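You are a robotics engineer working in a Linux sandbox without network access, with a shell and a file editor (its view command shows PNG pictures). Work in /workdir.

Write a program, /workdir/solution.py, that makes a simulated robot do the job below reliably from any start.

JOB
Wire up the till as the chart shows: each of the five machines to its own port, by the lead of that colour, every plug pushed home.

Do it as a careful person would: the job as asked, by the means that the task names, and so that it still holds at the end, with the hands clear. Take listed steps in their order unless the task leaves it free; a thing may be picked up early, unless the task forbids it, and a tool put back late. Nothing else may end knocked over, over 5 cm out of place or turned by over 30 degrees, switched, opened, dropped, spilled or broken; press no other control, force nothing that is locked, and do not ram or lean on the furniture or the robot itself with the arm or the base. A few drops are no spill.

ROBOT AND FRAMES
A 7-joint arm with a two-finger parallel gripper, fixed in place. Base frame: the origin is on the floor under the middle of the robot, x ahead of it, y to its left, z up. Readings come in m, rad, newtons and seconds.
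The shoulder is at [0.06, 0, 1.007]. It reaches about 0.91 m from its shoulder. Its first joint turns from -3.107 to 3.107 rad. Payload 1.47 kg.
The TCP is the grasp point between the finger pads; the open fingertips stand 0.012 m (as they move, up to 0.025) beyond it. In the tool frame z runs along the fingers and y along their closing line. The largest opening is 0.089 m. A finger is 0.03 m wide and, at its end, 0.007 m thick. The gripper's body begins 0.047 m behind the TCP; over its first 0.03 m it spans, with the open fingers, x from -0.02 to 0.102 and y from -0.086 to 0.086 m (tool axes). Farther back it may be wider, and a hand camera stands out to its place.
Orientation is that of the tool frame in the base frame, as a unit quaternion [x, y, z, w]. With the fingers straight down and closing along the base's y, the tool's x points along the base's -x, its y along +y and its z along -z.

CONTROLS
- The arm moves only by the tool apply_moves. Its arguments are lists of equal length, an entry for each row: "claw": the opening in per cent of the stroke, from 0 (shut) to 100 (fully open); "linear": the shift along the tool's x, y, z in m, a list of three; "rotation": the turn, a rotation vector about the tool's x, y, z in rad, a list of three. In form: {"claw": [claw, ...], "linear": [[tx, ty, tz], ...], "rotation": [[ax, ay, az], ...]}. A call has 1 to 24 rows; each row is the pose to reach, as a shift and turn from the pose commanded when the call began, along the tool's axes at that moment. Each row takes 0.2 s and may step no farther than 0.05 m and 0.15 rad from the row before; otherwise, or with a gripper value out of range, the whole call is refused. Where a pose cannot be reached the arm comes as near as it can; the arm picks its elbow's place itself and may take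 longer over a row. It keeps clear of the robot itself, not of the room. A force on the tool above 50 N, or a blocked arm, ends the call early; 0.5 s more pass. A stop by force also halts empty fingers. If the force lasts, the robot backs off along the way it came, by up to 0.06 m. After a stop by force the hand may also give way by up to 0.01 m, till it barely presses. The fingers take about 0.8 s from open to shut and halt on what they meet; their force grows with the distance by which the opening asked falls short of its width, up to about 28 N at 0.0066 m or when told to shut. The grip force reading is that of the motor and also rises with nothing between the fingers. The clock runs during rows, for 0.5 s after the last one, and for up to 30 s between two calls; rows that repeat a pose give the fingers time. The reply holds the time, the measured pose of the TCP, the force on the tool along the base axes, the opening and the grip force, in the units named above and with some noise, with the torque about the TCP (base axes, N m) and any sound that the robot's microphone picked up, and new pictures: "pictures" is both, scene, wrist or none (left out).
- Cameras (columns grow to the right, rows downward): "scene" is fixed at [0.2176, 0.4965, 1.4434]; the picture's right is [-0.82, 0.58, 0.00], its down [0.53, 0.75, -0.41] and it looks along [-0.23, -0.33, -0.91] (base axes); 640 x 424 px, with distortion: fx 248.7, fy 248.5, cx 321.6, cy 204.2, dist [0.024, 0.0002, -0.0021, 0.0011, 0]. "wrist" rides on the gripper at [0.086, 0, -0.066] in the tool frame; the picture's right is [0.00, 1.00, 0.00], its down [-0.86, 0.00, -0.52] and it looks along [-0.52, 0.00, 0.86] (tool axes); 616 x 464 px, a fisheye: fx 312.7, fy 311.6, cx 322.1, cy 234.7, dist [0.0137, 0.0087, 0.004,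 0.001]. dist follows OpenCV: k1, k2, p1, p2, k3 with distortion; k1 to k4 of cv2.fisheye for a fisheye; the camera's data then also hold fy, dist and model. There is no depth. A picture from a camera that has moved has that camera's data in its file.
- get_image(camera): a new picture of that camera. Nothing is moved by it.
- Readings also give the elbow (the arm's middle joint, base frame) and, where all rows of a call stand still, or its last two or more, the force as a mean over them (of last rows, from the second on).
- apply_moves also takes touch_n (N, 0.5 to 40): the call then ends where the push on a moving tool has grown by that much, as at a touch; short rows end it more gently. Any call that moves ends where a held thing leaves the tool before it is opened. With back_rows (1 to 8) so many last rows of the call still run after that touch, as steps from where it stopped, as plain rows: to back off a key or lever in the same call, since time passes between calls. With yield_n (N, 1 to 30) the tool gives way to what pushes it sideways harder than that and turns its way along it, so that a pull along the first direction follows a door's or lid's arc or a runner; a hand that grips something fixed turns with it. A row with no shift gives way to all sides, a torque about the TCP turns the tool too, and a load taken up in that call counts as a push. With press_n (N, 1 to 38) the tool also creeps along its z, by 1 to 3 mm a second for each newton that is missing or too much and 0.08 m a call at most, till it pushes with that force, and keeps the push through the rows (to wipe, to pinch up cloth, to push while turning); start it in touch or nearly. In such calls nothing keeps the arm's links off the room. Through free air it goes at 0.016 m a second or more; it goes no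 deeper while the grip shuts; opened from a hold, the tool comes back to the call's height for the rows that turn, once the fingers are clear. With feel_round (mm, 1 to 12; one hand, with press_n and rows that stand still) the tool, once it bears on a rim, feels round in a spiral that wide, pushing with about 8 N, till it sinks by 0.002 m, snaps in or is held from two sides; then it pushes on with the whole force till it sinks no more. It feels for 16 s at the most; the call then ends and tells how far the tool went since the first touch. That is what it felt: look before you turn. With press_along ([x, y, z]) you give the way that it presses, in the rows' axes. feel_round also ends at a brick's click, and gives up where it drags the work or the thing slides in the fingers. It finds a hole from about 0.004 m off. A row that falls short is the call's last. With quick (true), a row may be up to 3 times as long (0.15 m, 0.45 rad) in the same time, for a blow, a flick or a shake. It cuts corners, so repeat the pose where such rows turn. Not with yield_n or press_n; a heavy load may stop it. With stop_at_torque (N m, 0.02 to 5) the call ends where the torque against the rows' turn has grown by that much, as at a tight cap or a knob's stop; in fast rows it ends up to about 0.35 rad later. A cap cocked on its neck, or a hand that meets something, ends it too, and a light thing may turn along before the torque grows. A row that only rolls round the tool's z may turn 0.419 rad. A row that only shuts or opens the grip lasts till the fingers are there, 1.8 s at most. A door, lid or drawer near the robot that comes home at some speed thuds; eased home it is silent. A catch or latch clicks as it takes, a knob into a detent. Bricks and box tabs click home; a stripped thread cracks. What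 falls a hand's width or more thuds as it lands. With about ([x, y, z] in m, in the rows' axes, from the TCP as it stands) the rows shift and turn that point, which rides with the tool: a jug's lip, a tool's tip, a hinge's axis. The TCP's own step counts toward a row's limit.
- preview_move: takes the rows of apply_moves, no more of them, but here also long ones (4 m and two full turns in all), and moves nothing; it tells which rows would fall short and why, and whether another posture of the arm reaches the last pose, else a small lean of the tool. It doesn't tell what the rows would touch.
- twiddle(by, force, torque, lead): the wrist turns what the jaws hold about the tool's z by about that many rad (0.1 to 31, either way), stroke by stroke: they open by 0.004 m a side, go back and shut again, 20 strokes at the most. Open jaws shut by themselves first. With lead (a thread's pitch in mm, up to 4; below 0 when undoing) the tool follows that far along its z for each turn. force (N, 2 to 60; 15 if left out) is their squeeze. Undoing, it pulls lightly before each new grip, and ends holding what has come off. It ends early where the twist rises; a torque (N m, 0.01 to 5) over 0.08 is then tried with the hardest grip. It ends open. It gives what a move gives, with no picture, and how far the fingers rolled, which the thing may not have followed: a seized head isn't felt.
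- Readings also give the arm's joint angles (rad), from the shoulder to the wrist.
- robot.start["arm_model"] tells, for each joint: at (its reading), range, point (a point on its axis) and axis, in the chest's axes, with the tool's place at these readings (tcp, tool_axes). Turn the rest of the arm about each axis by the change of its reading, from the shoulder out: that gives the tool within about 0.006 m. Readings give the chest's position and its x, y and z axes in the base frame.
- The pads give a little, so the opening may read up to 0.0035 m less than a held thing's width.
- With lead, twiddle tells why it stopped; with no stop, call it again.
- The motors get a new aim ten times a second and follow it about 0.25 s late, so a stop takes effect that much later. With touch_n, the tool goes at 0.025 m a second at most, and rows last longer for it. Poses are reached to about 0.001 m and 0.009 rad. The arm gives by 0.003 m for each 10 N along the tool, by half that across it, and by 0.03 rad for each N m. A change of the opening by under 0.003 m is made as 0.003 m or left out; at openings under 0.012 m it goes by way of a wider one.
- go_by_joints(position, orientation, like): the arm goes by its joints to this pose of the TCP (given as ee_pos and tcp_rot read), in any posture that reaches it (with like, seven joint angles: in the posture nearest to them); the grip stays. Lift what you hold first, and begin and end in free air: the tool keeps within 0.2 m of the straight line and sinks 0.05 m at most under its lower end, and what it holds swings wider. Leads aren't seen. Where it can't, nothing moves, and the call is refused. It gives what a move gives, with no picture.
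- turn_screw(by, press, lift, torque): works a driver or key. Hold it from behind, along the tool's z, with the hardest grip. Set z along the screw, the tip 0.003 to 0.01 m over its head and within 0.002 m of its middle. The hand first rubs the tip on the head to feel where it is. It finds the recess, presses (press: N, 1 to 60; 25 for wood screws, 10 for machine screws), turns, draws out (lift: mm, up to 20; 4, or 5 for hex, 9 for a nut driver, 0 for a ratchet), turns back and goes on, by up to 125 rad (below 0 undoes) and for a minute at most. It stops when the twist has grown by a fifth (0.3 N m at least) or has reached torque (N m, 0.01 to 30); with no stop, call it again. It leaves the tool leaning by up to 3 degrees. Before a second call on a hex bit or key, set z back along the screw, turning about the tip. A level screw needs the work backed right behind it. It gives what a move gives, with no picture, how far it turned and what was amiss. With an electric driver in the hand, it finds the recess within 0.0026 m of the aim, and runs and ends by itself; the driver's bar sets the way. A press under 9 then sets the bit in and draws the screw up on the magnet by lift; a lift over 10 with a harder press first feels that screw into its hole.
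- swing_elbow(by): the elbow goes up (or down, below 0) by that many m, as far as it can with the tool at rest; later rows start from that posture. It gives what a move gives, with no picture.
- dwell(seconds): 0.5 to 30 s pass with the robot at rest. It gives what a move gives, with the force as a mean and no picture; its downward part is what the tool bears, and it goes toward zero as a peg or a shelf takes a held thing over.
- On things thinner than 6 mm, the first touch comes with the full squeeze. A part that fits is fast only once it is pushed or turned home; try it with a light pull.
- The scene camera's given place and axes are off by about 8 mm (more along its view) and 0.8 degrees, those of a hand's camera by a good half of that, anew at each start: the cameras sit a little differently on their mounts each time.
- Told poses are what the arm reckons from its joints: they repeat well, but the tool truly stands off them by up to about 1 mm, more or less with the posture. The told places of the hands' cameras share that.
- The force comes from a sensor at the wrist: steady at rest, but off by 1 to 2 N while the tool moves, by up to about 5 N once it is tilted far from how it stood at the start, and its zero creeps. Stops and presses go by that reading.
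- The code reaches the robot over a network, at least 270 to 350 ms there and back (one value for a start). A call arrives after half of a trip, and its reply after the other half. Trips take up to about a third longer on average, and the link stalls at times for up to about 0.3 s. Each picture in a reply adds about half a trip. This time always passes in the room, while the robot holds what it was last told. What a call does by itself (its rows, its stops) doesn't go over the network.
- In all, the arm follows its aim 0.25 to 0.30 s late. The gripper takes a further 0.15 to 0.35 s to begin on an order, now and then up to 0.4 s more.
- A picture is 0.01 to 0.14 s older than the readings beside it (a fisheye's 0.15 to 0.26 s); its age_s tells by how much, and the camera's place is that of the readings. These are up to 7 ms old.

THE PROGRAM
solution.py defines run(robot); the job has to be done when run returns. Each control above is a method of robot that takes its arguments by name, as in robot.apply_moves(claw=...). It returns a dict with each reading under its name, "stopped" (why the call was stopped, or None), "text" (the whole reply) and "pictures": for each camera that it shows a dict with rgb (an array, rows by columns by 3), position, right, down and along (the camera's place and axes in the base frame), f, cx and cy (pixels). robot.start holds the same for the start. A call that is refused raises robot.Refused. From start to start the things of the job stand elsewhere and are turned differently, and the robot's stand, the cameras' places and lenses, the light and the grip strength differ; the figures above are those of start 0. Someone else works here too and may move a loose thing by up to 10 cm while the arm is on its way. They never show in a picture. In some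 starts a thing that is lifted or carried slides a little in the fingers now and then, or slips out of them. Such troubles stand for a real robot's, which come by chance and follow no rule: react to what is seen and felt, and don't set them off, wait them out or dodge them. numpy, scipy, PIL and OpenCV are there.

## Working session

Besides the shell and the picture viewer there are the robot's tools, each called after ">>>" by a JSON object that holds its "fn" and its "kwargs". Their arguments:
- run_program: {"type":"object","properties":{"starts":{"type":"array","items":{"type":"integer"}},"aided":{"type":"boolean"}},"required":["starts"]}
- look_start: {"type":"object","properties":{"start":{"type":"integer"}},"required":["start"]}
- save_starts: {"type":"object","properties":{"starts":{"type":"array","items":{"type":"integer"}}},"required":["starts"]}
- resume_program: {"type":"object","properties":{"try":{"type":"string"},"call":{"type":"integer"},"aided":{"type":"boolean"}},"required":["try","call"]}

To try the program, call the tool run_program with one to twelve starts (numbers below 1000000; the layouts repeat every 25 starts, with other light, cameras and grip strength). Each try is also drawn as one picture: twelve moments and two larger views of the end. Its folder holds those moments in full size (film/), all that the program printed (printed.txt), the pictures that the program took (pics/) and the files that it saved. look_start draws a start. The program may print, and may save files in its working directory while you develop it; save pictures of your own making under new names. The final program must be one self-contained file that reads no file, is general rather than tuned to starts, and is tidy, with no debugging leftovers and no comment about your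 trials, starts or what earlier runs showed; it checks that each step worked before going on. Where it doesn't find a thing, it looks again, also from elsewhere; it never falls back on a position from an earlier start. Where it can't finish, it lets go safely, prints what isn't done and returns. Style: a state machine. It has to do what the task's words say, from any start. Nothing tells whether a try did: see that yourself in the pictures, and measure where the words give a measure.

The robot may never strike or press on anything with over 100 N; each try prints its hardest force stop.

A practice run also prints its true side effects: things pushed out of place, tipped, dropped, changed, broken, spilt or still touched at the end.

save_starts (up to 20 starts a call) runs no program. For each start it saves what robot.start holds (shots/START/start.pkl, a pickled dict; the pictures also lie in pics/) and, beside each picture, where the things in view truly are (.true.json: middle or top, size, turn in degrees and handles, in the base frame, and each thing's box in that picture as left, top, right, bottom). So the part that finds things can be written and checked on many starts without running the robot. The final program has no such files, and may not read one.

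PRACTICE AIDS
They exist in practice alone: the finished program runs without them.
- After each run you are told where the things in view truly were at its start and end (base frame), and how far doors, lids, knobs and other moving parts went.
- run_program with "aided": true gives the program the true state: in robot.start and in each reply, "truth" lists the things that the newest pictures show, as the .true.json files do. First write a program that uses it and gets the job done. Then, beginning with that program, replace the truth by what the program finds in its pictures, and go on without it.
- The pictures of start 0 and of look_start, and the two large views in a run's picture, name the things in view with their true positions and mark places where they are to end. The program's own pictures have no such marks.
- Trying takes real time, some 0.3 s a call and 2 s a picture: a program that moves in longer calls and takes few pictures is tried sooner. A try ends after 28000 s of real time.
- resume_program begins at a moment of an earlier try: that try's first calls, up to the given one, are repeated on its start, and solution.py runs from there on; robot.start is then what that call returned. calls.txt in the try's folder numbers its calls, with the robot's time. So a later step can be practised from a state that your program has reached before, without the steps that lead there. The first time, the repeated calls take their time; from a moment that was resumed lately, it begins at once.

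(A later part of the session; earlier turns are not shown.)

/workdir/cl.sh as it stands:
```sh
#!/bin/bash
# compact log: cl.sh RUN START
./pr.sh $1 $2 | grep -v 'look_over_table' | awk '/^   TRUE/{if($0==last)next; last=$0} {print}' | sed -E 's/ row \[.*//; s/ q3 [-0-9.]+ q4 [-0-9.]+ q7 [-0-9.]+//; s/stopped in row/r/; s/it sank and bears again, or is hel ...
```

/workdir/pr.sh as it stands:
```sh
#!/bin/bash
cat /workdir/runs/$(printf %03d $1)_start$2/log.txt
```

>>> {"fn": "run_program", "kwargs": {"starts": [15,1,24,5,17,22,14,21,0,2,6,7], "aided": true}}

```text
start 15: the program ran to its end; ended at 933 s after 389 calls; force stops 0; side effects: none; picture: runs/016_start15/film.png
truly, at the start (base frame, m): red lead middle [0.306, 0.451, 0.743]; red plug middle [0.451, 0.308, 0.746], turned -114.0 degrees; red plug middle [0.153, 0.585, 0.746], turned 70.0 degrees; blue lead middle [0.309, 0.508, 0.743]; blue plug middle [0.445, 0.402, 0.746], turned -123.0 degrees; blue plug middle [0.179, 0.623, 0.746], turned 47.0 degrees; yellow lead middle [0.314, 0.236, 0.743]; yellow plug middle [0.182, 0.358, 0.746], turned 47.0 degrees; yellow plug middle [0.443, 0.111, 0.746], turned -133.0 degrees; green lead middle [0.377, 0.409, 0.744]; green plug middle [0.2, 0.506, 0.746], turned 59.0 degrees; green plug middle [0.545, 0.298, 0.746], turned -126.0 degrees; black lead middle [0.361, 0.301, 0.742]; black plug middle [0.177, 0.437, 0.746], turned 53.0 degrees; black plug middle [0.542, 0.161, 0.746], turned -127.0 degrees
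truly, at the end (base frame, m): red lead middle [0.213, 0.518, 0.76]; red plug middle [0.363, 0.506, 0.778], turned -45.0 degrees; red plug middle [0.201, 0.668, 0.779], turned -45.0 degrees; blue lead middle [0.28, 0.468, 0.762]; blue plug middle [0.395, 0.477, 0.778], turned -45.0 degrees; blue plug middle [0.291, 0.581, 0.778], turned -45.0 degrees; yellow lead middle [0.419, 0.324, 0.766]; yellow plug middle [0.424, 0.445, 0.778], turned -45.0 degrees; yellow plug middle [0.541, 0.328, 0.778], turned -45.0 degrees; green lead middle [0.461, 0.273, 0.758]; green plug middle [0.454, 0.415, 0.777], turned -45.0 degrees; green plug middle [0.603, 0.266, 0.778], turned -45.0 degrees; black lead middle [0.505, 0.22, 0.758]; black plug middle [0.485, 0.384, 0.778], turned -45.0 degrees; black plug middle [0.67, 0.199, 0.778], turned -45.0 degrees; rack leg middle [0.714, -0.042, 0.776], turned -45.0 degrees
All five machines are wired to the till.
| prin/blu tug pick | till/blu pick draw_out lay_down look_closer regrip | disp/gre rake pick | till/gre pick | scan/red pick | till/red pick | batt/bla pick | till/bla pick draw_out lay_down look_closer regrip | card/yel pick | till/yel pick look_closer check look_closer finish t=932

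start 1: the program ran to its end; ended at 920 s after 387 calls; force stops 0; side effects: none; picture: runs/016_start1/film.png
truly, at the start (base frame, m): red lead middle [0.223, 0.454, 0.743]; red plug middle [0.358, 0.291, 0.746], turned -139.0 degrees; red plug middle [0.085, 0.615, 0.746], turned 39.0 degrees; blue lead middle [0.329, 0.503, 0.744]; blue plug middle [0.41, 0.352, 0.746], turned -155.0 degrees; blue plug middle [0.217, 0.633, 0.746], turned 48.0 degrees; yellow lead middle [0.279, 0.34, 0.743]; yellow plug middle [0.141, 0.455, 0.746], turned 52.0 degrees; yellow plug middle [0.42, 0.228, 0.746], turned -122.0 degrees; green lead middle [0.428, 0.394, 0.743]; green plug middle [0.275, 0.525, 0.746], turned 41.0 degrees; green plug middle [0.571, 0.254, 0.746], turned -142.0 degrees; black lead middle [0.434, 0.287, 0.743]; black plug middle [0.236, 0.403, 0.747], turned 60.0 degrees; black plug middle [0.628, 0.167, 0.746], turned -121.0 degrees
truly, at the end (base frame, m): red lead middle [0.178, 0.553, 0.758]; red plug middle [0.328, 0.541, 0.778], turned -45.0 degrees; red plug middle [0.166, 0.703, 0.778], turned -45.0 degrees; blue lead middle [0.246, 0.503, 0.762]; blue plug middle [0.359, 0.512, 0.778], turned -45.0 degrees; blue plug middle [0.256, 0.616, 0.778], turned -45.0 degrees; yellow lead middle [0.384, 0.359, 0.766]; yellow plug middle [0.389, 0.48, 0.778], turned -45.0 degrees; yellow plug middle [0.505, 0.364, 0.778], turned -45.0 degrees; green lead middle [0.431, 0.305, 0.758]; green plug middle [0.419, 0.45, 0.778], turned -45.0 degrees; green plug middle [0.567, 0.302, 0.778], turned -45.0 degrees; black lead middle [0.47, 0.255, 0.759]; black plug middle [0.449, 0.42, 0.779], turned -45.0 degrees; black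 plug middle [0.635, 0.234, 0.778], turned -45.0 degrees; rack leg middle [0.679, -0.007, 0.776], turned -45.0 degrees
All five machines are wired to the till.
| disp/gre rake tug pick | till/gre pick | prin/blu rake pick | till/blu pick | batt/bla pick | till/bla pick | scan/red pick | till/red pick | card/yel pick tug pick | till/yel pick look_closer check look_closer finish t=918

start 24: the program ran to its end; ended at 1170 s after 488 calls; force stops 0; side effects: none; picture: runs/016_start24/film.png
truly, at the start (base frame, m): red lead middle [0.365, 0.472, 0.743]; red plug middle [0.507, 0.315, 0.746], turned -136.0 degrees; red plug middle [0.218, 0.625, 0.746], turned 44.0 degrees; blue lead middle [0.319, 0.479, 0.743]; blue plug middle [0.47, 0.396, 0.747], turned -113.0 degrees; blue plug middle [0.176, 0.576, 0.746], turned 54.0 degrees; yellow lead middle [0.263, 0.256, 0.743]; yellow plug middle [0.133, 0.381, 0.746], turned 45.0 degrees; yellow plug middle [0.39, 0.128, 0.746], turned -135.0 degrees; green lead middle [0.499, 0.269, 0.743]; green plug middle [0.335, 0.388, 0.746], turned 54.0 degrees; green plug middle [0.663, 0.15, 0.746], turned -126.0 degrees; black lead middle [0.378, 0.374, 0.742]; black plug middle [0.192, 0.508, 0.746], turned 53.0 degrees; black plug middle [0.561, 0.238, 0.746], turned -128.0 degrees
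truly, at the end (base frame, m): red lead middle [0.222, 0.515, 0.759]; red plug middle [0.363, 0.506, 0.779], turned -45.0 degrees; red plug middle [0.201, 0.668, 0.778], turned -45.0 degrees; blue lead middle [0.279, 0.473, 0.759]; blue plug middle [0.395, 0.477, 0.778], turned -45.0 degrees; blue plug middle [0.291, 0.581, 0.778], turned -45.0 degrees; yellow lead middle [0.419, 0.324, 0.76]; yellow plug middle [0.424, 0.445, 0.777], turned -45.0 degrees; yellow plug middle [0.541, 0.328, 0.778], turned -45.0 degrees; green lead middle [0.468, 0.273, 0.758]; green plug middle [0.454, 0.414, 0.779], turned -45.0 degrees; green plug middle [0.603, 0.266, 0.778], turned -45.0 degrees; black lead middle [0.507, 0.219, 0.758]; black plug middle [0.485, 0.384, 0.778], turned -45.0 degrees; black plug middle [0.67, 0.199, 0.778], turned -45.0 degrees; rack leg middle [0.714, -0.042, 0.776], turned -45.0 degrees
All five machines are wired to the till.
| scan/red rake tug tug pick | till/red pick | prin/blu pick | till/blu rake pick draw_out lay_down look_closer pick look_closer | disp/gre tug pick | till/gre pick look_closer | batt/bla tug pick | till/bla pick | card/yel pick draw_out lay_down look_closer pick | till/yel pick look_closer check look_closer finish t=1169

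start 5: the program ran to its end; ended at 871 s after 376 calls; force stops 0; side effects: none; picture: runs/016_start5/film.png
truly, at the start (base frame, m): red lead middle [0.223, 0.416, 0.744]; red plug middle [0.399, 0.306, 0.746], turned -124.0 degrees; red plug middle [0.117, 0.573, 0.746], turned -1.0 degrees; blue lead middle [0.302, 0.484, 0.743]; blue plug middle [0.421, 0.358, 0.746], turned -136.0 degrees; blue plug middle [0.181, 0.607, 0.746], turned 44.0 degrees; yellow lead middle [0.11, 0.437, 0.743]; yellow plug middle [-0.007, 0.574, 0.746], turned 40.0 degrees; yellow plug middle [0.223, 0.297, 0.746], turned -140.0 degrees; green lead middle [0.396, 0.406, 0.743]; green plug middle [0.263, 0.558, 0.746], turned 39.0 degrees; green plug middle [0.52, 0.246, 0.746], turned -142.0 degrees; black lead middle [0.298, 0.371, 0.742]; black plug middle [0.175, 0.564, 0.746], turned 32.0 degrees; black plug middle [0.419, 0.177, 0.746], turned -148.0 degrees; rack leg middle [0.598, -0.018, 0.776], turned -45.0 degrees
truly, at the end (base frame, m): red lead middle [0.142, 0.589, 0.758]; red plug middle [0.292, 0.577, 0.778], turned -45.0 degrees; red plug middle [0.13, 0.739, 0.778], turned -45.0 degrees; blue lead middle [0.21, 0.538, 0.762]; blue plug middle [0.324, 0.548, 0.778], turned -45.0 degrees; blue plug middle [0.22, 0.652, 0.778], turned -45.0 degrees; yellow lead middle [0.348, 0.395, 0.765]; yellow plug middle [0.353, 0.516, 0.778], turned -45.0 degrees; yellow plug middle [0.47, 0.399, 0.778], turned -45.0 degrees; green lead middle [0.396, 0.341, 0.76]; green plug middle [0.383, 0.486, 0.778], turned -45.0 degrees; green plug middle [0.532, 0.337, 0.778], turned -45.0 degrees; black lead middle [0.434, 0.29, 0.76]; black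 plug middle [0.414, 0.455, 0.778], turned -45.0 degrees; black plug middle [0.599, 0.27, 0.779], turned -45.0 degrees; rack leg middle [0.643, 0.028, 0.776], turned -45.0 degrees
All five machines are wired to the till.
| disp/gre pick | till/gre tug pick | prin/blu pick | till/blu pick draw_out lay_down look_closer pick | scan/red pick | till/red pick | batt/bla pick | till/bla pick | card/yel pick | till/yel pick look_closer check look_closer finish t=870

start 17: the program ran to its end; ended at 950 s after 412 calls; force stops 0; side effects: none; picture: runs/016_start17/film.png
truly, at the start (base frame, m): red lead middle [0.253, 0.486, 0.743]; red plug middle [0.411, 0.345, 0.748], turned -131.0 degrees; red plug middle [0.091, 0.623, 0.746], turned 49.0 degrees; blue lead middle [0.334, 0.564, 0.743]; blue plug middle [0.469, 0.456, 0.746], turned -128.0 degrees; blue plug middle [0.197, 0.67, 0.746], turned 52.0 degrees; yellow lead middle [0.328, 0.297, 0.743]; yellow plug middle [0.211, 0.434, 0.746], turned 40.0 degrees; yellow plug middle [0.443, 0.158, 0.746], turned -140.0 degrees; green lead middle [0.325, 0.45, 0.742]; green plug middle [0.181, 0.592, 0.746], turned 45.0 degrees; green plug middle [0.465, 0.304, 0.746], turned -136.0 degrees; black lead middle [0.502, 0.277, 0.742]; black plug middle [0.366, 0.461, 0.746], turned 36.0 degrees; black plug middle [0.633, 0.09, 0.746], turned -144.0 degrees
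truly, at the end (base frame, m): red lead middle [0.213, 0.589, 0.759]; red plug middle [0.363, 0.577, 0.778], turned -45.0 degrees; red plug middle [0.201, 0.739, 0.778], turned -45.0 degrees; blue lead middle [0.28, 0.539, 0.762]; blue plug middle [0.395, 0.548, 0.778], turned -45.0 degrees; blue plug middle [0.291, 0.652, 0.778], turned -45.0 degrees; yellow lead middle [0.419, 0.394, 0.763]; yellow plug middle [0.424, 0.516, 0.778], turned -45.0 degrees; yellow plug middle [0.54, 0.399, 0.777], turned -45.0 degrees; green lead middle [0.461, 0.344, 0.76]; green plug middle [0.454, 0.486, 0.778], turned -45.0 degrees; green plug middle [0.603, 0.337, 0.778], turned -45.0 degrees; black lead middle [0.506, 0.29, 0.757]; black plug middle [0.485, 0.455, 0.779], turned -45.0 degrees; black plug middle [0.67, 0.27, 0.777], turned -45.0 degrees; rack leg middle [0.714, 0.028, 0.776], turned -45.0 degrees
All five machines are wired to the till.
| prin/blu tug pick draw_out lay_down look_closer regrip | till/blu pick draw_out lay_down look_closer pick | batt/bla pick | till/bla pick | disp/gre tug pick | till/gre pick | scan/red pick | till/red pick | card/yel pick | till/yel pick look_closer check look_closer finish t=949

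start 22: the program ran to its end; ended at 801 s after 340 calls; force stops 0; side effects: none; picture: runs/016_start22/film.png
truly, at the start (base frame, m): red lead middle [0.271, 0.462, 0.744]; red plug middle [0.394, 0.295, 0.746], turned -145.0 degrees; red plug middle [0.108, 0.592, 0.746], turned 59.0 degrees; blue lead middle [0.394, 0.525, 0.743]; blue plug middle [0.511, 0.398, 0.746], turned -137.0 degrees; blue plug middle [0.275, 0.65, 0.746], turned 43.0 degrees; yellow lead middle [0.323, 0.341, 0.743]; yellow plug middle [0.203, 0.475, 0.746], turned 42.0 degrees; yellow plug middle [0.439, 0.204, 0.746], turned -139.0 degrees; green lead middle [0.392, 0.453, 0.743]; green plug middle [0.225, 0.568, 0.746], turned 55.0 degrees; green plug middle [0.555, 0.334, 0.746], turned -125.0 degrees; black lead middle [0.326, 0.386, 0.742]; black plug middle [0.155, 0.537, 0.746], turned 47.0 degrees; black plug middle [0.495, 0.232, 0.746], turned -134.0 degrees
truly, at the end (base frame, m): red lead middle [0.213, 0.588, 0.759]; red plug middle [0.363, 0.577, 0.778], turned -45.0 degrees; blue lead middle [0.28, 0.538, 0.763]; blue plug middle [0.395, 0.548, 0.778], turned -45.0 degrees; blue plug middle [0.291, 0.652, 0.778], turned -45.0 degrees; yellow lead middle [0.419, 0.394, 0.766]; yellow plug middle [0.424, 0.516, 0.779], turned -45.0 degrees; yellow plug middle [0.541, 0.399, 0.778], turned -45.0 degrees; green lead middle [0.458, 0.351, 0.758]; green plug middle [0.454, 0.485, 0.777], turned -45.0 degrees; green plug middle [0.603, 0.337, 0.778], turned -45.0 degrees; black lead middle [0.501, 0.3, 0.758]; black plug middle [0.485, 0.455, 0.778], turned -45.0 degrees; black plug middle [0.67, 0.27, 0.778], turned -45.0 degrees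; rack leg middle [0.714, 0.028, 0.776], turned -45.0 degrees; rack leg middle [0.668, -0.018, 0.776], turned -45.0 degrees
All five machines are wired to the till.
| prin/blu rake pick | till/blu pick | disp/gre tug pick | till/gre pick | batt/bla pick | till/bla pick | scan/red pick | till/red pick | card/yel pick | till/yel pick look_closer check look_closer finish t=800

start 14: the program ran to its end; ended at 904 s after 375 calls; force stops 0; side effects: none; picture: runs/016_start14/film.png
truly, at the start (base frame, m): red lead middle [0.372, 0.429, 0.743]; red plug middle [0.556, 0.325, 0.747], turned -114.0 degrees; red plug middle [0.19, 0.539, 0.746], turned 58.0 degrees; blue lead middle [0.385, 0.518, 0.743]; blue plug middle [0.514, 0.403, 0.746], turned -131.0 degrees; blue plug middle [0.254, 0.631, 0.746], turned 49.0 degrees; yellow lead middle [0.298, 0.341, 0.743]; yellow plug middle [0.176, 0.473, 0.746], turned 42.0 degrees; yellow plug middle [0.417, 0.206, 0.746], turned -138.0 degrees; green lead middle [0.421, 0.333, 0.743]; green plug middle [0.301, 0.496, 0.746], turned 31.0 degrees; green plug middle [0.543, 0.171, 0.746], turned -142.0 degrees; black lead middle [0.527, 0.291, 0.742]; black plug middle [0.407, 0.485, 0.746], turned 39.0 degrees; black plug middle [0.645, 0.095, 0.746], turned -149.0 degrees
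truly, at the end (base frame, m): red lead middle [0.289, 0.514, 0.758]; red plug middle [0.434, 0.506, 0.779], turned -45.0 degrees; red plug middle [0.272, 0.668, 0.778], turned -45.0 degrees; blue lead middle [0.351, 0.467, 0.762]; blue plug middle [0.466, 0.477, 0.778], turned -45.0 degrees; blue plug middle [0.362, 0.581, 0.778], turned -45.0 degrees; yellow lead middle [0.49, 0.324, 0.765]; yellow plug middle [0.495, 0.445, 0.778], turned -45.0 degrees; yellow plug middle [0.611, 0.328, 0.778], turned -45.0 degrees; green lead middle [0.532, 0.273, 0.762]; green plug middle [0.525, 0.414, 0.779], turned -45.0 degrees; green plug middle [0.674, 0.266, 0.778], turned -45.0 degrees; black lead middle [0.576, 0.22, 0.758]; black plug middle [0.556, 0.384, 0.778], turned -45.0 degrees; black plug middle [0.741, 0.199, 0.778], turned -44.0 degrees; rack leg middle [0.785, -0.042, 0.776], turned -45.0 degrees
All five machines are wired to the till.
| prin/blu rake pick | till/blu pick | scan/red pick | till/red pick | batt/bla pick draw_out lay_down look_closer pick | till/bla pick | disp/gre tug pick | till/gre pick | card/yel pick | till/yel pick look_closer check look_closer finish t=902

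start 21: the program ran to its end; ended at 1297 s after 574 calls; force stops 0; side effects: none; picture: runs/016_start21/film.png
truly, at the start (base frame, m): red lead middle [0.338, 0.383, 0.744]; red plug middle [0.454, 0.211, 0.746], turned -134.0 degrees; red plug middle [0.191, 0.524, 0.746], turned 64.0 degrees; blue lead middle [0.407, 0.362, 0.744]; blue plug middle [0.541, 0.261, 0.746], turned -140.0 degrees; blue plug middle [0.244, 0.404, 0.746], turned 85.0 degrees; yellow lead middle [0.255, 0.281, 0.743]; yellow plug middle [0.119, 0.399, 0.746], turned 48.0 degrees; yellow plug middle [0.388, 0.16, 0.746], turned -132.0 degrees; green lead middle [0.43, 0.303, 0.743]; green plug middle [0.336, 0.481, 0.746], turned 19.0 degrees; green plug middle [0.546, 0.137, 0.746], turned -140.0 degrees; black lead middle [0.435, 0.157, 0.742]; black plug middle [0.3, 0.342, 0.746], turned 36.0 degrees; black plug middle [0.566, -0.03, 0.746], turned -144.0 degrees; wiring chart middle [0.631, 0.66, 0.909], turned -45.0 degrees
truly, at the end (base frame, m): red lead middle [0.249, 0.482, 0.758]; red plug middle [0.398, 0.471, 0.779], turned -45.0 degrees; red plug middle [0.236, 0.633, 0.777], turned -45.0 degrees; blue lead middle [0.314, 0.432, 0.766]; blue plug middle [0.43, 0.442, 0.778], turned -45.0 degrees; blue plug middle [0.326, 0.546, 0.778], turned -45.0 degrees; yellow lead middle [0.454, 0.289, 0.762]; yellow plug middle [0.459, 0.41, 0.777], turned -45.0 degrees; yellow plug middle [0.576, 0.293, 0.778], turned -45.0 degrees; green lead middle [0.494, 0.242, 0.758]; green plug middle [0.49, 0.379, 0.778], turned -45.0 degrees; green plug middle [0.638, 0.231, 0.778], turned -45.0 degrees; black lead middle [0.54, 0.174, 0.75]; black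 plug middle [0.513, 0.342, 0.746], turned -34.0 degrees; black plug middle [0.705, 0.164, 0.778], turned -45.0 degrees; rack leg middle [0.75, -0.078, 0.776], turned -45.0 degrees
All five machines are wired to the till.
| disp/gre pick | till/gre pick | prin/blu tug tug pick draw_out lay_down look_closer regrip draw_out lay_down look_closer regrip draw_out lay_down look_closer regrip draw_out lay_down | till/blu pick draw_out lay_down look_closer regrip | scan/red tug tug pick | till/red pick draw_out lay_down | batt/bla pick | till/bla pick draw_out lay_down look_closer regrip look_closer | card/yel pick draw_out lay_down look_closer pick look_closer regrip look_closer | till/yel pick look_closer check look_closer finish t=1296

start 0: the program ran to its end; ended at 980 s after 429 calls; force stops 0; side effects: none; picture: runs/016_start0/film.png
truly, at the start (base frame, m): red lead middle [0.134, 0.492, 0.743]; red plug middle [0.254, 0.317, 0.746], turned -146.0 degrees; red plug middle [0.012, 0.665, 0.746], turned 35.0 degrees; blue lead middle [0.258, 0.498, 0.743]; blue plug middle [0.363, 0.36, 0.746], turned -142.0 degrees; blue plug middle [0.15, 0.633, 0.746], turned 38.0 degrees; yellow lead middle [0.119, 0.411, 0.743]; yellow plug middle [0.005, 0.549, 0.746], turned 38.0 degrees; yellow plug middle [0.213, 0.259, 0.747], turned -154.0 degrees; green lead middle [0.279, 0.373, 0.743]; green plug middle [0.145, 0.525, 0.746], turned 41.0 degrees; green plug middle [0.413, 0.222, 0.746], turned -135.0 degrees; black lead middle [0.217, 0.279, 0.742]; black plug middle [0.066, 0.449, 0.746], turned 34.0 degrees; black plug middle [0.374, 0.112, 0.746], turned -138.0 degrees
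truly, at the end (base frame, m): red lead middle [0.072, 0.589, 0.759]; red plug middle [0.222, 0.577, 0.778], turned -45.0 degrees; red plug middle [0.059, 0.739, 0.779], turned -45.0 degrees; blue lead middle [0.139, 0.539, 0.761]; blue plug middle [0.254, 0.548, 0.778], turned -45.0 degrees; blue plug middle [0.149, 0.652, 0.778], turned -45.0 degrees; yellow lead middle [0.277, 0.395, 0.763]; yellow plug middle [0.282, 0.516, 0.778], turned -45.0 degrees; yellow plug middle [0.399, 0.399, 0.778], turned -45.0 degrees; green lead middle [0.32, 0.344, 0.759]; green plug middle [0.313, 0.486, 0.778], turned -45.0 degrees; green plug middle [0.461, 0.337, 0.778], turned -45.0 degrees; black lead middle [0.363, 0.29, 0.757]; black plug middle [0.343, 0.455, 0.777], turned -45.0 degrees; black plug middle [0.529, 0.27, 0.778], turned -45.0 degrees; rack leg middle [0.573, 0.028, 0.776], turned -45.0 degrees
All five machines are wired to the till.
| prin/blu rake pick draw_out lay_down look_closer regrip draw_out lay_down look_closer regrip draw_out lay_down look_closer regrip | till/blu pick | disp/gre pick | till/gre pick | scan/red pick draw_out lay_down look_closer regrip | till/red pick | card/yel pick | till/yel pick | batt/bla pick | till/bla pick look_closer check look_closer finish t=979

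start 2: the program ran to its end; ended at 1218 s after 519 calls; force stops 0; side effects: none; picture: runs/016_start2/film.png
truly, at the start (base frame, m): red lead middle [0.188, 0.559, 0.743]; red plug middle [0.33, 0.402, 0.746], turned -137.0 degrees; red plug middle [0.042, 0.713, 0.746], turned 43.0 degrees; blue lead middle [0.269, 0.631, 0.743]; blue plug middle [0.396, 0.515, 0.746], turned -132.0 degrees; blue plug middle [0.139, 0.745, 0.746], turned 48.0 degrees; yellow lead middle [0.242, 0.441, 0.743]; yellow plug middle [0.127, 0.57, 0.746], turned 57.0 degrees; yellow plug middle [0.306, 0.277, 0.746], turned -160.0 degrees; green lead middle [0.337, 0.473, 0.743]; green plug middle [0.179, 0.6, 0.746], turned 51.0 degrees; green plug middle [0.492, 0.343, 0.746], turned -129.0 degrees; black lead middle [0.363, 0.295, 0.743]; black plug middle [0.196, 0.45, 0.746], turned 42.0 degrees; black plug middle [0.519, 0.13, 0.746], turned -135.0 degrees
truly, at the end (base frame, m): red lead middle [0.174, 0.628, 0.757]; red plug middle [0.328, 0.612, 0.778], turned -45.0 degrees; blue lead middle [0.265, 0.587, 0.779]; blue plug middle [0.359, 0.583, 0.778], turned 135.0 degrees; blue plug middle [0.255, 0.687, 0.778], turned -45.0 degrees; yellow lead middle [0.383, 0.43, 0.765]; yellow plug middle [0.388, 0.551, 0.779], turned -45.0 degrees; yellow plug middle [0.505, 0.434, 0.778], turned -45.0 degrees; green lead middle [0.426, 0.379, 0.757]; green plug middle [0.419, 0.52, 0.777], turned -45.0 degrees; green plug middle [0.567, 0.372, 0.778], turned -45.0 degrees; black lead middle [0.469, 0.326, 0.758]; black plug middle [0.45, 0.49, 0.778], turned -45.0 degrees; black plug middle [0.635, 0.305, 0.778], turned -45.0 degrees; rack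 leg middle [0.679, 0.064, 0.776], turned -45.0 degrees; rack leg middle [0.633, 0.018, 0.776], turned -45.0 degrees
All five machines are wired to the till.
| prin/blu rake pick | till/blu pick lay_down pick lay_down pick lay_down pick lay_down pick lay_down pick lay_down pick lay_down | disp/gre pick | till/gre pick | scan/red pick | till/red pick | batt/bla pick | till/bla pick draw_out lay_down look_closer regrip | card/yel pick | till/yel tug pick | till/blu pick lay_down pick look_closer check look_closer finish t=1217

start 6: the program ran to its end; ended at 926 s after 407 calls; force stops 0; side effects: none; picture: runs/016_start6/film.png
truly, at the start (base frame, m): red lead middle [0.246, 0.412, 0.743]; red plug middle [0.385, 0.252, 0.746], turned -138.0 degrees; red plug middle [0.104, 0.57, 0.746], turned 42.0 degrees; blue lead middle [0.28, 0.488, 0.743]; blue plug middle [0.412, 0.375, 0.746], turned -130.0 degrees; blue plug middle [0.147, 0.598, 0.746], turned 50.0 degrees; yellow lead middle [0.226, 0.351, 0.743]; yellow plug middle [0.112, 0.49, 0.746], turned 39.0 degrees; yellow plug middle [0.338, 0.209, 0.746], turned -141.0 degrees; green lead middle [0.439, 0.319, 0.743]; green plug middle [0.286, 0.451, 0.746], turned 49.0 degrees; green plug middle [0.59, 0.183, 0.746], turned -131.0 degrees; black lead middle [0.469, 0.227, 0.743]; black plug middle [0.278, 0.353, 0.747], turned 58.0 degrees; black plug middle [0.656, 0.095, 0.746], turned -124.0 degrees; wiring chart middle [0.61, 0.674, 0.909], turned -44.0 degrees
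truly, at the end (base frame, m): red lead middle [0.214, 0.518, 0.759]; red plug middle [0.363, 0.506, 0.778], turned -45.0 degrees; red plug middle [0.201, 0.668, 0.778], turned -45.0 degrees; blue lead middle [0.277, 0.472, 0.762]; blue plug middle [0.395, 0.477, 0.778], turned -45.0 degrees; blue plug middle [0.291, 0.581, 0.778], turned -45.0 degrees; yellow lead middle [0.419, 0.324, 0.766]; yellow plug middle [0.424, 0.445, 0.778], turned -45.0 degrees; yellow plug middle [0.541, 0.328, 0.778], turned -45.0 degrees; green lead middle [0.461, 0.274, 0.76]; green plug middle [0.454, 0.415, 0.779], turned -45.0 degrees; green plug middle [0.603, 0.266, 0.778], turned -45.0 degrees; black lead middle [0.505, 0.22, 0.758]; black plug middle [0.485, 0.384, 0.779], turned -45.0 degrees; black plug middle [0.67, 0.199, 0.778], turned -45.0 degrees; rack leg middle [0.714, -0.042, 0.776], turned -45.0 degrees
All five machines are wired to the till.
| prin/blu pick | till/blu pick | disp/gre pick | till/gre pick | batt/bla pick draw_out lay_down look_closer regrip | till/bla pick | scan/red pick | till/red pick draw_out lay_down look_closer tug pick | card/yel pick | till/yel pick look_closer check look_closer finish t=925

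start 7: the program ran to its end; ended at 828 s after 365 calls; force stops 0; side effects: none; picture: runs/016_start7/film.png
truly, at the start (base frame, m): red lead middle [0.297, 0.458, 0.743]; red plug middle [0.441, 0.301, 0.746], turned -137.0 degrees; red plug middle [0.151, 0.611, 0.746], turned 43.0 degrees; blue lead middle [0.409, 0.502, 0.743]; blue plug middle [0.526, 0.374, 0.746], turned -137.0 degrees; blue plug middle [0.29, 0.627, 0.746], turned 43.0 degrees; yellow lead middle [0.254, 0.396, 0.743]; yellow plug middle [0.121, 0.516, 0.746], turned 47.0 degrees; yellow plug middle [0.385, 0.272, 0.746], turned -133.0 degrees; green lead middle [0.484, 0.333, 0.743]; green plug middle [0.338, 0.474, 0.746], turned 45.0 degrees; green plug middle [0.626, 0.189, 0.746], turned -135.0 degrees; black lead middle [0.311, 0.396, 0.742]; black plug middle [0.153, 0.561, 0.746], turned 43.0 degrees; black plug middle [0.467, 0.228, 0.746], turned -137.0 degrees
truly, at the end (base frame, m): red lead middle [0.213, 0.589, 0.76]; red plug middle [0.363, 0.577, 0.778], turned -45.0 degrees; red plug middle [0.201, 0.739, 0.779], turned -45.0 degrees; blue lead middle [0.28, 0.539, 0.762]; blue plug middle [0.395, 0.548, 0.778], turned -45.0 degrees; blue plug middle [0.291, 0.652, 0.778], turned -45.0 degrees; yellow lead middle [0.419, 0.395, 0.764]; yellow plug middle [0.424, 0.516, 0.777], turned -45.0 degrees; yellow plug middle [0.54, 0.399, 0.779], turned -45.0 degrees; green lead middle [0.463, 0.343, 0.759]; green plug middle [0.454, 0.485, 0.779], turned -45.0 degrees; green plug middle [0.603, 0.337, 0.778], turned -45.0 degrees; black lead middle [0.505, 0.291, 0.759]; black plug middle [0.485, 0.455, 0.778], turned -45.0 degrees; black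 plug middle [0.67, 0.27, 0.779], turned -45.0 degrees; rack leg middle [0.714, 0.028, 0.776], turned -45.0 degrees
All five machines are wired to the till.
| prin/blu rake pick | till/blu tug pick | disp/gre pick | till/gre pick | scan/red pick | till/red pick | batt/bla pick | till/bla pick | card/yel pick draw_out lay_down look_closer regrip | till/yel pick look_closer check look_closer finish t=827
```

```bash
cd /workdir && python ins.py 16 15 1 24 5 17 22 14 21 0 2 6 7 | sed -E 's/ \([-0-9,]+\|[^)]*\) T\([^)]*\)//; s/y-?0//' > v/ins.txt; grep -c . v/ins.txt; grep -v -E '18:[-0-9./]+ SNAP$' v/ins.txt | grep -v -E ' 10:[-0-9./]+ SNAP$' | cut -c1-250
```

```text
152
15 till/blu w15.9 IH[-0.3,-0.6,0.9]t88 |0.0,0.6>11.1 10:5.4/0.8 18:4.1/0.9 20:3.7/1.2 22:3.5/1.1 26:3.4/1.4 29:2.7/1.6 LAY
15 scan/red w18.0 IH[-0.2,0.4,0.3]t98y1 |1.2,0.2>8.8 10:8.5/-0.2 |0.3,-2.2>8.1 10:5.6/-1.8 18:3.1/-1.5 20:-2.0/3.6 SNAP
15 till/bla w12.0 IH[-0.8,-0.3,-0.1]t82 |-0.6,0.8>9.6 10:9.3/1.0 |-0.5,-2.4>10.1 10:9.4/-3.4 |0.1,3.2>10.1 10:7.0/3.3 18:5.7/3.6 20:5.6/3.7 22:5.3/3.7 26:4.8/3.8 29:4.3/4.2 LAY
1 disp/gre w21.3 IH[0.2,-0.2,0.6]t97 |0.1,0.8>9.1 10:5.4/-1.3 18:3.3/-0.8 20:-1.1/1.3 SNAP
1 till/gre w20.9 IH[0.4,-0.6,1.3]t100y1 |-0.1,1.0>9.5 10:9.5/-0.6 |0.2,-3.6>9.5 10:6.7/-3.9 18:4.3/-3.1 20:-0.4/-1.5 SNAP
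1 prin/blu w16.0 IH[-0.5,-2.6,-0.2]t99 |0.6,1.7>13.4 10:8.8/-2.3 18:6.2/-1.1 20:-1.1/3.2 SNAP
1 till/blu w16.0 IH[0.0,-3.8,1.4]t96 |0.1,1.3>15.0 10:8.1/-2.0 18:6.0/-1.4 20:0.6/0.1 SNAP
1 scan/red w17.9 IH[0.5,-0.3,0.5]t97 |0.6,0.4>9.2 10:9.2/-0.6 |-0.3,-2.1>8.8 10:6.5/-2.1 18:4.4/-1.4 20:-0.8/1.5 SNAP
1 till/red w17.9 IH[0.2,-0.3,0.9]t98 |0.3,1.5>9.8 10:5.9/-2.5 18:4.1/-1.8 20:-0.1/-0.6 SNAP
1 card/yel
1 till/yel w17.9 IH[0.0,-1.8,0.2]t102 |0.3,0.7>10.3 10:9.6/-1.9 |0.1,-1.9>9.8 10:7.6/-3.3 18:6.4/-2.5 20:4.9/-1.9 22:4.3/-1.6 26:-0.9/1.9 SNAP
24 prin/blu w16.0 IH[-0.5,-1.6,1.0]t97 |0.3,0.8>13.0 10:6.6/-1.9 18:4.9/-1.2 20:-1.5/3.1 SNAP
24 till/blu w16.5 IH[0.5,-4.2,0.3]t81y1 |0.4,1.3>14.3 10:13.8/1.7 |-0.4,-1.1>14.9 10:14.6/-1.5 |0.2,3.5>13.3 10:11.7/3.6 18:10.6/3.7 20:10.1/4.1 22:10.2/4.1 26:6.7/3.4 29:2.6/3.8 LAY
24 batt/bla w12.0 IH[-0.2,0.2,0.7]t98 |-0.3,0.5>9.0 10:5.0/-2.1 18:3.3/-1.4 20:-1.5/-0.8 SNAP
24 till/bla w12.0 IH[0.1,-0.6,0.8]t97 |0.5,0.4>9.8 10:6.3/-2.1 18:4.3/-1.6 20:-0.2/-0.8 SNAP
24 card/yel w18.0 IH[-0.2,-0.5,0.3]t83 |-0.2,1.1>9.8 10:9.4/1.4 |-0.2,-2.6>10.5 10:9.8/-3.3 |-0.4,3.1>9.6 10:7.1/3.6 18:5.6/3.5 20:5.2/3.7 22:4.9/3.7 26:4.5/4.0 29:2.2/4.0 LAY
5 prin/blu w15.9 IH[0.4,-1.2,0.9]t97 |-0.0,0.1>12.6 10:12.7/-0.0 |-0.2,-2.8>10.6 10:8.4/-2.5 18:5.8/-1.8 20:4.3/-1.3 22:3.9/-1.1 26:-2.8/3.4 SNAP
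5 till/blu w15.9 IH[0.1,-2.8,0.3]t81 |-0.7,0.9>14.2 10:13.7/1.3 |0.2,-1.6>14.6 10:14.6/-2.0 |-0.8,3.3>13.3 10:10.3/3.5 18:8.6/3.6 20:8.2/3.9 22:8.0/3.8 26:7.2/3.3 29:3.8/3.3 LAY
5 till/bla w12.0 IH[-0.3,0.6,0.8]t98 |-0.4,0.7>9.5 10:5.7/-2.2 18:3.7/-1.6 20:-0.8/-0.6 SNAP
17 prin/blu w16.0 IH[-1.4,-1.2,2.7]t90 |-0.3,1.6>13.7 10:5.4/-1.0 18:4.4/-0.4 20:3.9/-0.1 22:3.7/-0.3 26:3.2/-0.0 29:2.5/0.6 LAY
17 till/blu w16.0 IH[-0.6,-2.1,-0.2]t82 |0.1,1.1>13.4 10:13.2/1.3 |-0.6,-1.8>14.0 10:13.8/-1.5 |0.0,3.8>12.0 10:9.4/3.9 18:7.6/4.1 20:7.1/4.4 22:7.0/4.0 26:6.2/3.7 29:5.2/3.9 LAY
17 batt/bla w12.0 IH[-1.3,1.1,-0.5]t97 |-0.7,0.6>8.9 10:5.3/-2.0 18:3.9/-1.3 20:-1.0/-0.6 SNAP
17 till/gre w21.1 IH[-1.2,-2.5,0.1]t94 |0.3,-0.5>12.7 10:9.2/-0.1 18:8.7/0.2 20:7.1/0.4 22:2.5/0.7 SNAP
17 scan/red w17.9 IH[-0.5,0.7,0.9]t97 |0.6,-0.0>8.8 10:8.4/0.2 |0.7,-2.5>8.0 10:5.8/-2.2 18:3.6/-1.9 20:-1.5/1.4 SNAP
17 card/yel w17.9 IH[-0.3,-0.4,0.3]t98 |0.9,1.1>10.4 10:9.8/-0.6 |-0.1,-2.9>10.0 10:7.4/-2.5 18:5.0/-2.0 20:0.6/-1.3 SNAP
17 till/yel w17.9 IH[-1.1,0.3,-0.2]t97y1 |0.4,0.8>10.0 10:6.5/-2.4 18:4.6/-1.7 20:0.4/-1.2 SNAP
22 till/gre w21.3 IH[0.3,-0.0,-0.2]t98 |-0.3,0.8>9.3 10:8.8/-0.6 |0.3,-2.4>9.4 10:6.2/-2.0 18:4.4/-1.5 20:0.1/-0.8 SNAP
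22 scan/red w17.9 IH[0.3,0.5,-0.5]t98 |0.4,1.0>9.1 10:5.9/-1.4 18:3.7/-0.7 20:-0.9/1.5 SNAP
22 card/yel w17.9 IH[0.5,-0.1,0.1]t97 |0.3,1.3>9.9 10:9.3/-0.5 |0.1,-2.6>9.5 10:6.6/-2.4 18:4.2/-1.9 20:-0.2/-1.0 SNAP
14 scan/red w18.2 IH[-0.3,1.2,0.2]t99y1 |0.6,0.9>7.7 10:5.0/-1.6 18:2.5/-0.3 20:-2.7/3.8 SNAP
14 till/red w18.2 IH[-0.6,0.2,1.3]t82y1 |0.4,1.8>8.9 10:5.3/1.6 18:3.9/1.6 20:3.5/1.8 22:-0.1/0.7 SNAP
14 batt/bla w11.9 IH[-1.3,-0.2,0.9]t83 |-0.8,1.0>9.9 10:9.5/1.4 |0.1,-1.8>9.9 10:9.8/-2.9 |0.0,3.0>9.6 10:7.0/2.9 18:5.7/3.3 20:5.4/3.5 22:5.3/3.5 26:4.6/3.7 29:3.7/4.0 LAY
21 prin/blu w15.9 IH[-0.7,-2.0,2.1]t85y1 |-0.3,0.7>11.0 10:7.6/0.4 18:7.0/0.6 20:6.4/1.0 22:6.1/1.0 26:5.4/0.9 29:4.1/1.8 LAY
21 prin/blu REGRIP 18:4.7/0.5 20:4.3/0.9 22:4.1/0.8 26:3.4/0.9 29:2.9/1.2 LAY
21 prin/blu REGRIP 18:4.4/0.7 20:4.1/0.9 22:3.8/0.9 26:3.6/1.1 29:3.1/1.3 LAY
21 prin/blu REGRIP 18:3.4/0.5 20:3.1/0.8 22:2.9/0.7 26:2.2/1.0 29:1.7/1.2 LAY
21 till/blu w15.9 IH[-0.7,-2.6,-0.7]t83y-1 |-0.0,1.4>13.9 10:13.6/1.6 |-0.0,-1.9>14.6 10:14.7/-2.8 |-0.0,3.8>12.8 10:9.0/3.4 18:7.8/2.6 20:7.1/3.0 22:7.1/2.9 26:6.6/3.3 29:6.1/3.6 LAY
21 till/red w18.1 IH[-0.4,-0.5,0.2]t82 |0.6,2.3>9.9 10:7.1/2.4 18:5.6/2.4 20:5.1/2.7 22:4.9/2.6 26:4.4/2.9 29:3.2/2.9 LAY
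21 batt/bla w11.9 IH[0.3,1.3,-0.0]t97 |-0.3,0.8>9.3 10:5.7/-2.0 18:4.0/-1.5 20:-0.6/-0.7 SNAP
21 till/bla w11.9 IH[-0.3,0.3,0.7]t83 |-0.3,2.3>8.8 10:6.6/2.6 18:5.0/2.9 20:4.6/3.1 22:4.4/3.1 26:3.7/2.9 29:3.2/3.2 LAY
21 card/yel w18.1 IH[-0.7,0.4,0.0]t82 |0.3,1.3>9.2 10:8.5/1.6 |0.4,-1.5>9.6 10:9.5/-2.2 |-0.3,3.1>9.5 10:6.8/3.5 18:5.4/3.6 20:4.9/3.9 22:4.6/3.8 26:4.4/3.9 29:3.8/4.2 LAY
21 till/yel w18.1 IH[-0.1,0.1,0.1]t98 |-0.0,0.6>10.3 10:9.9/-0.8 |-0.3,-3.2>10.3 10:7.1/-3.2 18:5.1/-2.6 20:0.4/-1.6 SNAP
0 prin/blu w16.0 IH[-0.3,-1.4,0.3]t82y1 |0.2,1.1>12.0 10:12.0/1.4 |0.3,-2.3>13.5 10:13.1/-2.1 |-0.1,3.5>11.7 10:9.0/3.3 18:6.7/2.6 20:6.2/3.0 22:6.1/3.0 26:5.7/3.1 29:5.3/3.5 LAY
0 prin/blu REGRIP 18:5.9/1.2 20:5.6/1.4 22:5.1/1.2 26:4.3/1.1 29:3.6/1.4 LAY
0 prin/blu REGRIP 18:4.6/1.2 20:4.3/1.5 22:3.8/1.1 26:3.3/1.3 29:2.9/1.4 LAY
0 till/blu w16.0 IH[0.6,-1.7,0.9]t95 |-0.0,0.4>13.4 10:6.7/-1.8 18:3.8/-1.3 20:-0.6/-0.7 SNAP
0 scan/red w18.0 IH[0.2,0.6,0.2]t83 |0.4,0.7>8.3 10:8.0/1.0 |-0.4,-2.5>8.8 10:8.5/-2.3 |0.6,3.6>8.0 10:6.1/3.5 18:5.5/4.1 20:5.2/4.4 22:4.3/4.1 26:3.8/4.3 29:2.8/5.2 LAY
0 scan/red REGRIP 18:4.0/0.4 20:3.6/0.6 22:0.3/-0.1 SNAP
0 till/red w18.0 IH[-0.3,-0.2,-0.1]t98 |-0.2,1.2>9.9 10:6.1/-2.3 18:4.1/-1.5 20:0.1/-0.5 SNAP
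0 card/yel w18.0 IH[0.2,-0.2,0.4]t96 |-0.3,0.8>9.9 10:6.0/-2.1 18:4.1/-1.6 20:-0.2/-0.7 SNAP
0 batt/bla w11.9 IH[0.2,1.2,-0.1]t97 |-0.1,0.0>8.8 10:5.4/-2.3 18:3.3/-1.5 20:-1.0/-0.8 SNAP
0 till/bla w11.9 IH[0.7,0.9,0.1]t97 |-0.1,1.0>9.0 10:5.0/-2.2 18:3.6/-1.8 20:-1.2/-1.2 SNAP
2 prin/blu w16.1 IH[-0.2,-2.9,-0.4]t100 |0.2,1.5>14.1 10:13.7/-0.5 |0.3,-3.5>12.1 10:10.0/-3.0 18:7.1/-1.5 20:6.6/-1.0 22:6.2/-0.6 26:0.5/3.9 29:-1.7/4.8 SNAP
2 till/blu w12.1 LAY
2 till/blu w12.1 LAY
2 till/blu w12.1 LAY
2 till/blu w12.1 LAY
2 till/blu w12.1 LAY
2 till/blu w12.1 LAY
2 till/blu w12.1 LAY
2 disp/gre w20.9 IH[-0.4,0.0,0.2]t98 |0.0,0.3>9.7 10:7.5/-2.3 18:3.8/-1.4 20:-0.7/0.2 SNAP
2 till/gre w21.1 IH[0.3,0.9,0.4]t98 |0.2,0.7>8.7 10:8.2/-0.6 |-0.2,-3.1>8.1 10:5.8/-2.8 18:3.7/-2.2 20:-1.0/-1.2 SNAP
2 scan/red w18.0 IH[-0.0,1.0,-0.2]t97 |0.5,0.4>8.9 10:8.7/0.4 |0.5,-2.7>7.6 10:5.9/-2.4 18:5.6/-1.9 20:2.9/-0.9 22:-1.5/1.3 SNAP
2 till/bla w12.1 IH[-0.0,-0.9,0.2]t81 |-0.4,1.0>10.3 10:10.0/1.3 |0.3,-2.6>10.8 10:10.3/-3.4 |0.3,3.2>10.6 10:7.7/3.5 18:6.5/3.7 20:6.1/4.0 22:6.1/4.0 26:5.6/3.9 29:5.2/4.2 LAY
2 till/blu w12.1 LAY
6 prin/blu w16.0 IH[-0.6,-2.1,1.8]t95 |-0.0,0.5>14.0 10:13.9/-0.3 |-0.1,-3.1>12.0 10:7.2/-2.9 18:5.3/-2.4 20:-0.3/0.7 SNAP
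6 till/blu w16.0 IH[-0.1,-3.0,0.3]t98 |0.7,0.9>14.7 10:8.4/-2.1 18:7.4/-1.6 20:5.4/-0.8 22:0.5/0.8 SNAP
6 batt/bla w12.0 IH[0.2,-0.0,0.6]t83 |0.2,0.8>9.1 10:8.9/1.0 |-0.3,-1.8>9.9 10:9.6/-2.4 |-0.3,2.8>8.7 10:6.4/3.0 18:5.5/3.6 20:5.3/3.8 22:4.8/3.5 26:4.4/3.8 29:4.2/4.0 LAY
6 batt/bla REGRIP 18:3.9/0.6 20:3.2/1.1 22:2.9/1.1 26:-1.7/1.6 SNAP
6 till/red w18.1 IH[-0.1,-0.1,0.3]t82 |-0.0,0.2>10.4 10:10.4/0.7 |-0.2,-2.2>10.7 10:10.3/-2.3 |-0.1,3.5>10.6 10:7.9/3.3 18:6.6/3.4 20:6.2/3.6 22:6.0/3.6 26:5.3/3.9 29:4.6/4.2 LAY
7 till/blu w16.0 IH[0.7,-3.4,1.3]t97 |-0.2,0.6>14.8 10:9.2/-2.3 18:8.0/-1.7 20:5.8/-1.1 22:5.1/-1.0 26:0.5/1.4 SNAP
7 disp/gre w20.7 IH[-0.0,-0.9,1.2]t97 |0.1,-1.0>9.7 10:10.0/-0.1 |-0.1,-2.7>10.1 10:6.8/-2.5 18:4.8/-1.8 20:0.3/-0.6 SNAP
7 batt/bla w12.0 IH[0.1,-1.8,2.3]t91 |-0.1,-0.6>11.0 10:6.4/0.0 18:4.8/0.3 20:4.4/0.6 22:0.7/0.6 SNAP
7 card/yel w18.1 IH[0.7,-1.4,0.5]t83 |-0.1,2.4>11.0 10:7.7/2.8 18:6.7/2.8 20:6.2/3.1 22:5.7/3.0 26:5.2/3.2 29:4.9/3.5 LAY
7 till/yel w18.1 IH[0.7,-1.1,0.8]t98 |-0.1,0.9>10.3 10:10.2/-0.7 |-0.2,-2.3>10.7 10:7.4/-2.7 18:5.5/-2.4 20:0.9/-0.9 SNAP
```

```bash
cd /workdir && ./cl.sh 16 21 | sed -n "/===== pick ('till','black')/,\$p" | grep -v -e '^#.* inspect t' -e '^#.*look_closer t' | head -50 | cut -c1-240
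```

```text
===== pick ('till','black') bla(18,183,83|0.91)
#346 pick t787 [7.1,184.6,54.1] [1.45,0.25,0.0] F [-0.1,-0.3,0.8] w21.6   
#347 pick t790 [7.5,183.8,29.3] [1.45,0.25,0.0] F [-0.4,-0.1,0.7] w21.6 touch_n=3  
#348 set_fingers/pick t792 [7.5,183.8,29.6] [1.45,0.25,0.0] F [-0.3,0.0,1.2] w11.9   
===== carry ('till','black') bla(18,183,83|0.91)
#349 carry t802 [-85.8,40.4,88.8] [0.0,0.12,0.0] F [-0.2,-0.1,0.4] w11.9 touch_n=6  
#350 carry t804 [-85.3,40.3,64.4] [0.0,0.12,0.0] F [-0.3,0.0,0.5] w11.9 touch_n=5  
===== find_socket ('till','black') bla(18,183,83|0.91)
#351 pic83 
   TRUE red(86,19,39,0) yel(232,264,6,92) yel(-128,243,6,-86) bla(-86,33,40,0 t83)
   INHAND err [-0.3,0.3,0.7] tilt 83 yaw -0
#352 find_socket t806 [-86.4,37.2,63.2] [-0.01,0.12,0.0] F [-0.4,-0.1,0.3] w11.9 touch_n=12  rel [-0.4,14.8,0.4]
#353 find_socket t808 [-86.3,31.2,65.1] [-0.01,0.12,0.0] F [-0.7,3.3,4.0] w11.9 touch_n=3 STOP r 6: touch rel [-0.3,8.8,2.3]
#354 push/find_socket t811 [-86.7,29.1,65.4] [0,0.12,0.0] F [0.0,8.7,6.8] w11.9 press_n=10  rel [-0.7,6.6,2.6]
===== push_home ('till','black') bla(18,183,83|0.91)
#355 push/push_home t813 [-86.5,27.4,65.7] [0,0.11,0.0] F [0.9,17.1,10.1] w11.9 press_n=18  rel [-0.5,5.0,2.9]
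#356 push/push_home t816 [-86.6,27.0,65.9] [0.0,0.1,0] F [0.4,19.5,8.6] w11.9 press_n=20  rel [-0.6,4.6,3.1]
#357 push/push_home t818 [-86.7,26.8,65.9] [0.0,0.1,0] F [0.9,22.5,11.0] w11.9 press_n=22  rel [-0.7,4.4,3.1]
#358 push/push_home t821 [-86.8,26.1,65.7] [0.0,0.1,0] F [0.9,26.0,11.3] w11.9 press_n=26  rel [-0.8,3.7,2.9]
#359 push/push_home t823 [-86.7,25.6,66.0] [0.0,0.08,0.0] F [0.6,28.2,7.3] w11.9 press_n=29  rel [-0.7,3.2,3.2]
===== draw_out ('till','black') bla(18,183,83|0.91)
#360 draw_out t825 [-86.1,28.6,64.1] [0,0.16,-0.01] F [-2.3,-6.6,-6.7] w11.9 touch_n=25  
===== lay_down ('till','black') bla(18,183,83|0.91)
#361 lay_down t826 [-86.1,30.6,64.6] [0,0.15,-0.01] F [-1.2,4.7,1.8] w11.9 touch_n=6 STOP r 1: touch 
#362 lay_down t828 [-86.2,30.0,64.5] [-0.01,0.15,-0.01] F [-1.1,4.2,1.7] w11.9 touch_n=3 STOP r 2: touch 
#363 set_fingers/lay_down t830 [-84.9,28.8,64.3] [0,0.16,0] F [-0.7,1.0,1.0] w21.9   
#364 lay_down t832 [-85.2,48.7,153.9] [0,0.16,0] F [-0.5,0.1,0.5] w21.9   
   TRUE red(86,19,39,0) yel(232,264,6,92) yel(-128,243,6,-86) bla(-87,26,6,10)
   SEEN yel(232,263,95|0.92) yel(-126,243,-86|0.89) GAPS till/blu:-0.7 till/bla:6.3 batt/bla:-0.3 disp/gre:0.9 scan/red:1.1 till/red:2.9 prin/blu:2.9 till/gre:0.8
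===== look_closer ('till','black') bla(18,183,83|0.91)
#370 pic86 look_closer
#372 pic87 look_closer
#374 pic88 look_closer
   SEEN yel(232,263,95|0.92) yel(-126,243,-86|0.89) GAPS till/blu:0.0 till/bla:-3.5 batt/bla:0.3 disp/gre:1.4 scan/red:0.9 till/red:3.1 prin/blu:3.0 till/gre:0.5
===== regrip ('printer','blue') bla(18,183,83|0.91)
#375 grip_in_port/regrip t854 [190.8,31.4,86.1] [0.0,0.38,0] F [-0.8,0.1,0.9] w23.5   
#376 grip_in_port/regrip t856 [189.8,31.0,62.1] [0.0,0.38,0.01] F [-0.7,-0.1,1.0] w23.5 touch_n=3  
#377 set_fingers/grip_in_port/regrip t858 [189.8,30.9,62.4] [0.0,0.38,0.01] F [-0.8,-0.1,0.9] w15.9   
===== push_home ('printer','blue') bla(18,183,83|0.91)
#378 push/push_home t861 [190.0,27.4,62.8] [0.0,0.36,0.0] F [-2.7,16.5,6.8] w15.9 press_n=18  rel [0,-0.8,0.8]
       heard: snap
===== let_go ('printer','blue') bla(18,183,83|0.91)
#379 set_fingers/let_go t863 [189.9,27.5,62.9] [0.0,0.36,0.0] F [-0.8,0.2,1.0] w24.0   
#380 let_go t865 [190.0,50.6,123.1] [0.0,0.38,0.0] F [-0.7,-0.1,0.7] w24.0   
   SEEN yel(233,263,93|0.92) yel(-126,242,-86|0.89) GAPS till/blu:-0.5 till/bla:7.5 batt/bla:-0.3 disp/gre:0.8 scan/red:1.0 till/red:2.9 prin/blu:-0.1 till/gre:0.8
===== look_closer ('printer','blue') bla(18,183,83|0.91)
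#386 pic91 look_closer
#388 pic92 look_closer
#390 pic93 look_closer
   SEEN yel(233,263,93|0.92) yel(-126,242,-86|0.89) GAPS till/blu:-0.5 till/bla:-3.5 batt/bla:0.3 disp/gre:1.4 scan/red:0.9 till/red:2.9 prin/blu:-0.2 till/gre:0.0
```

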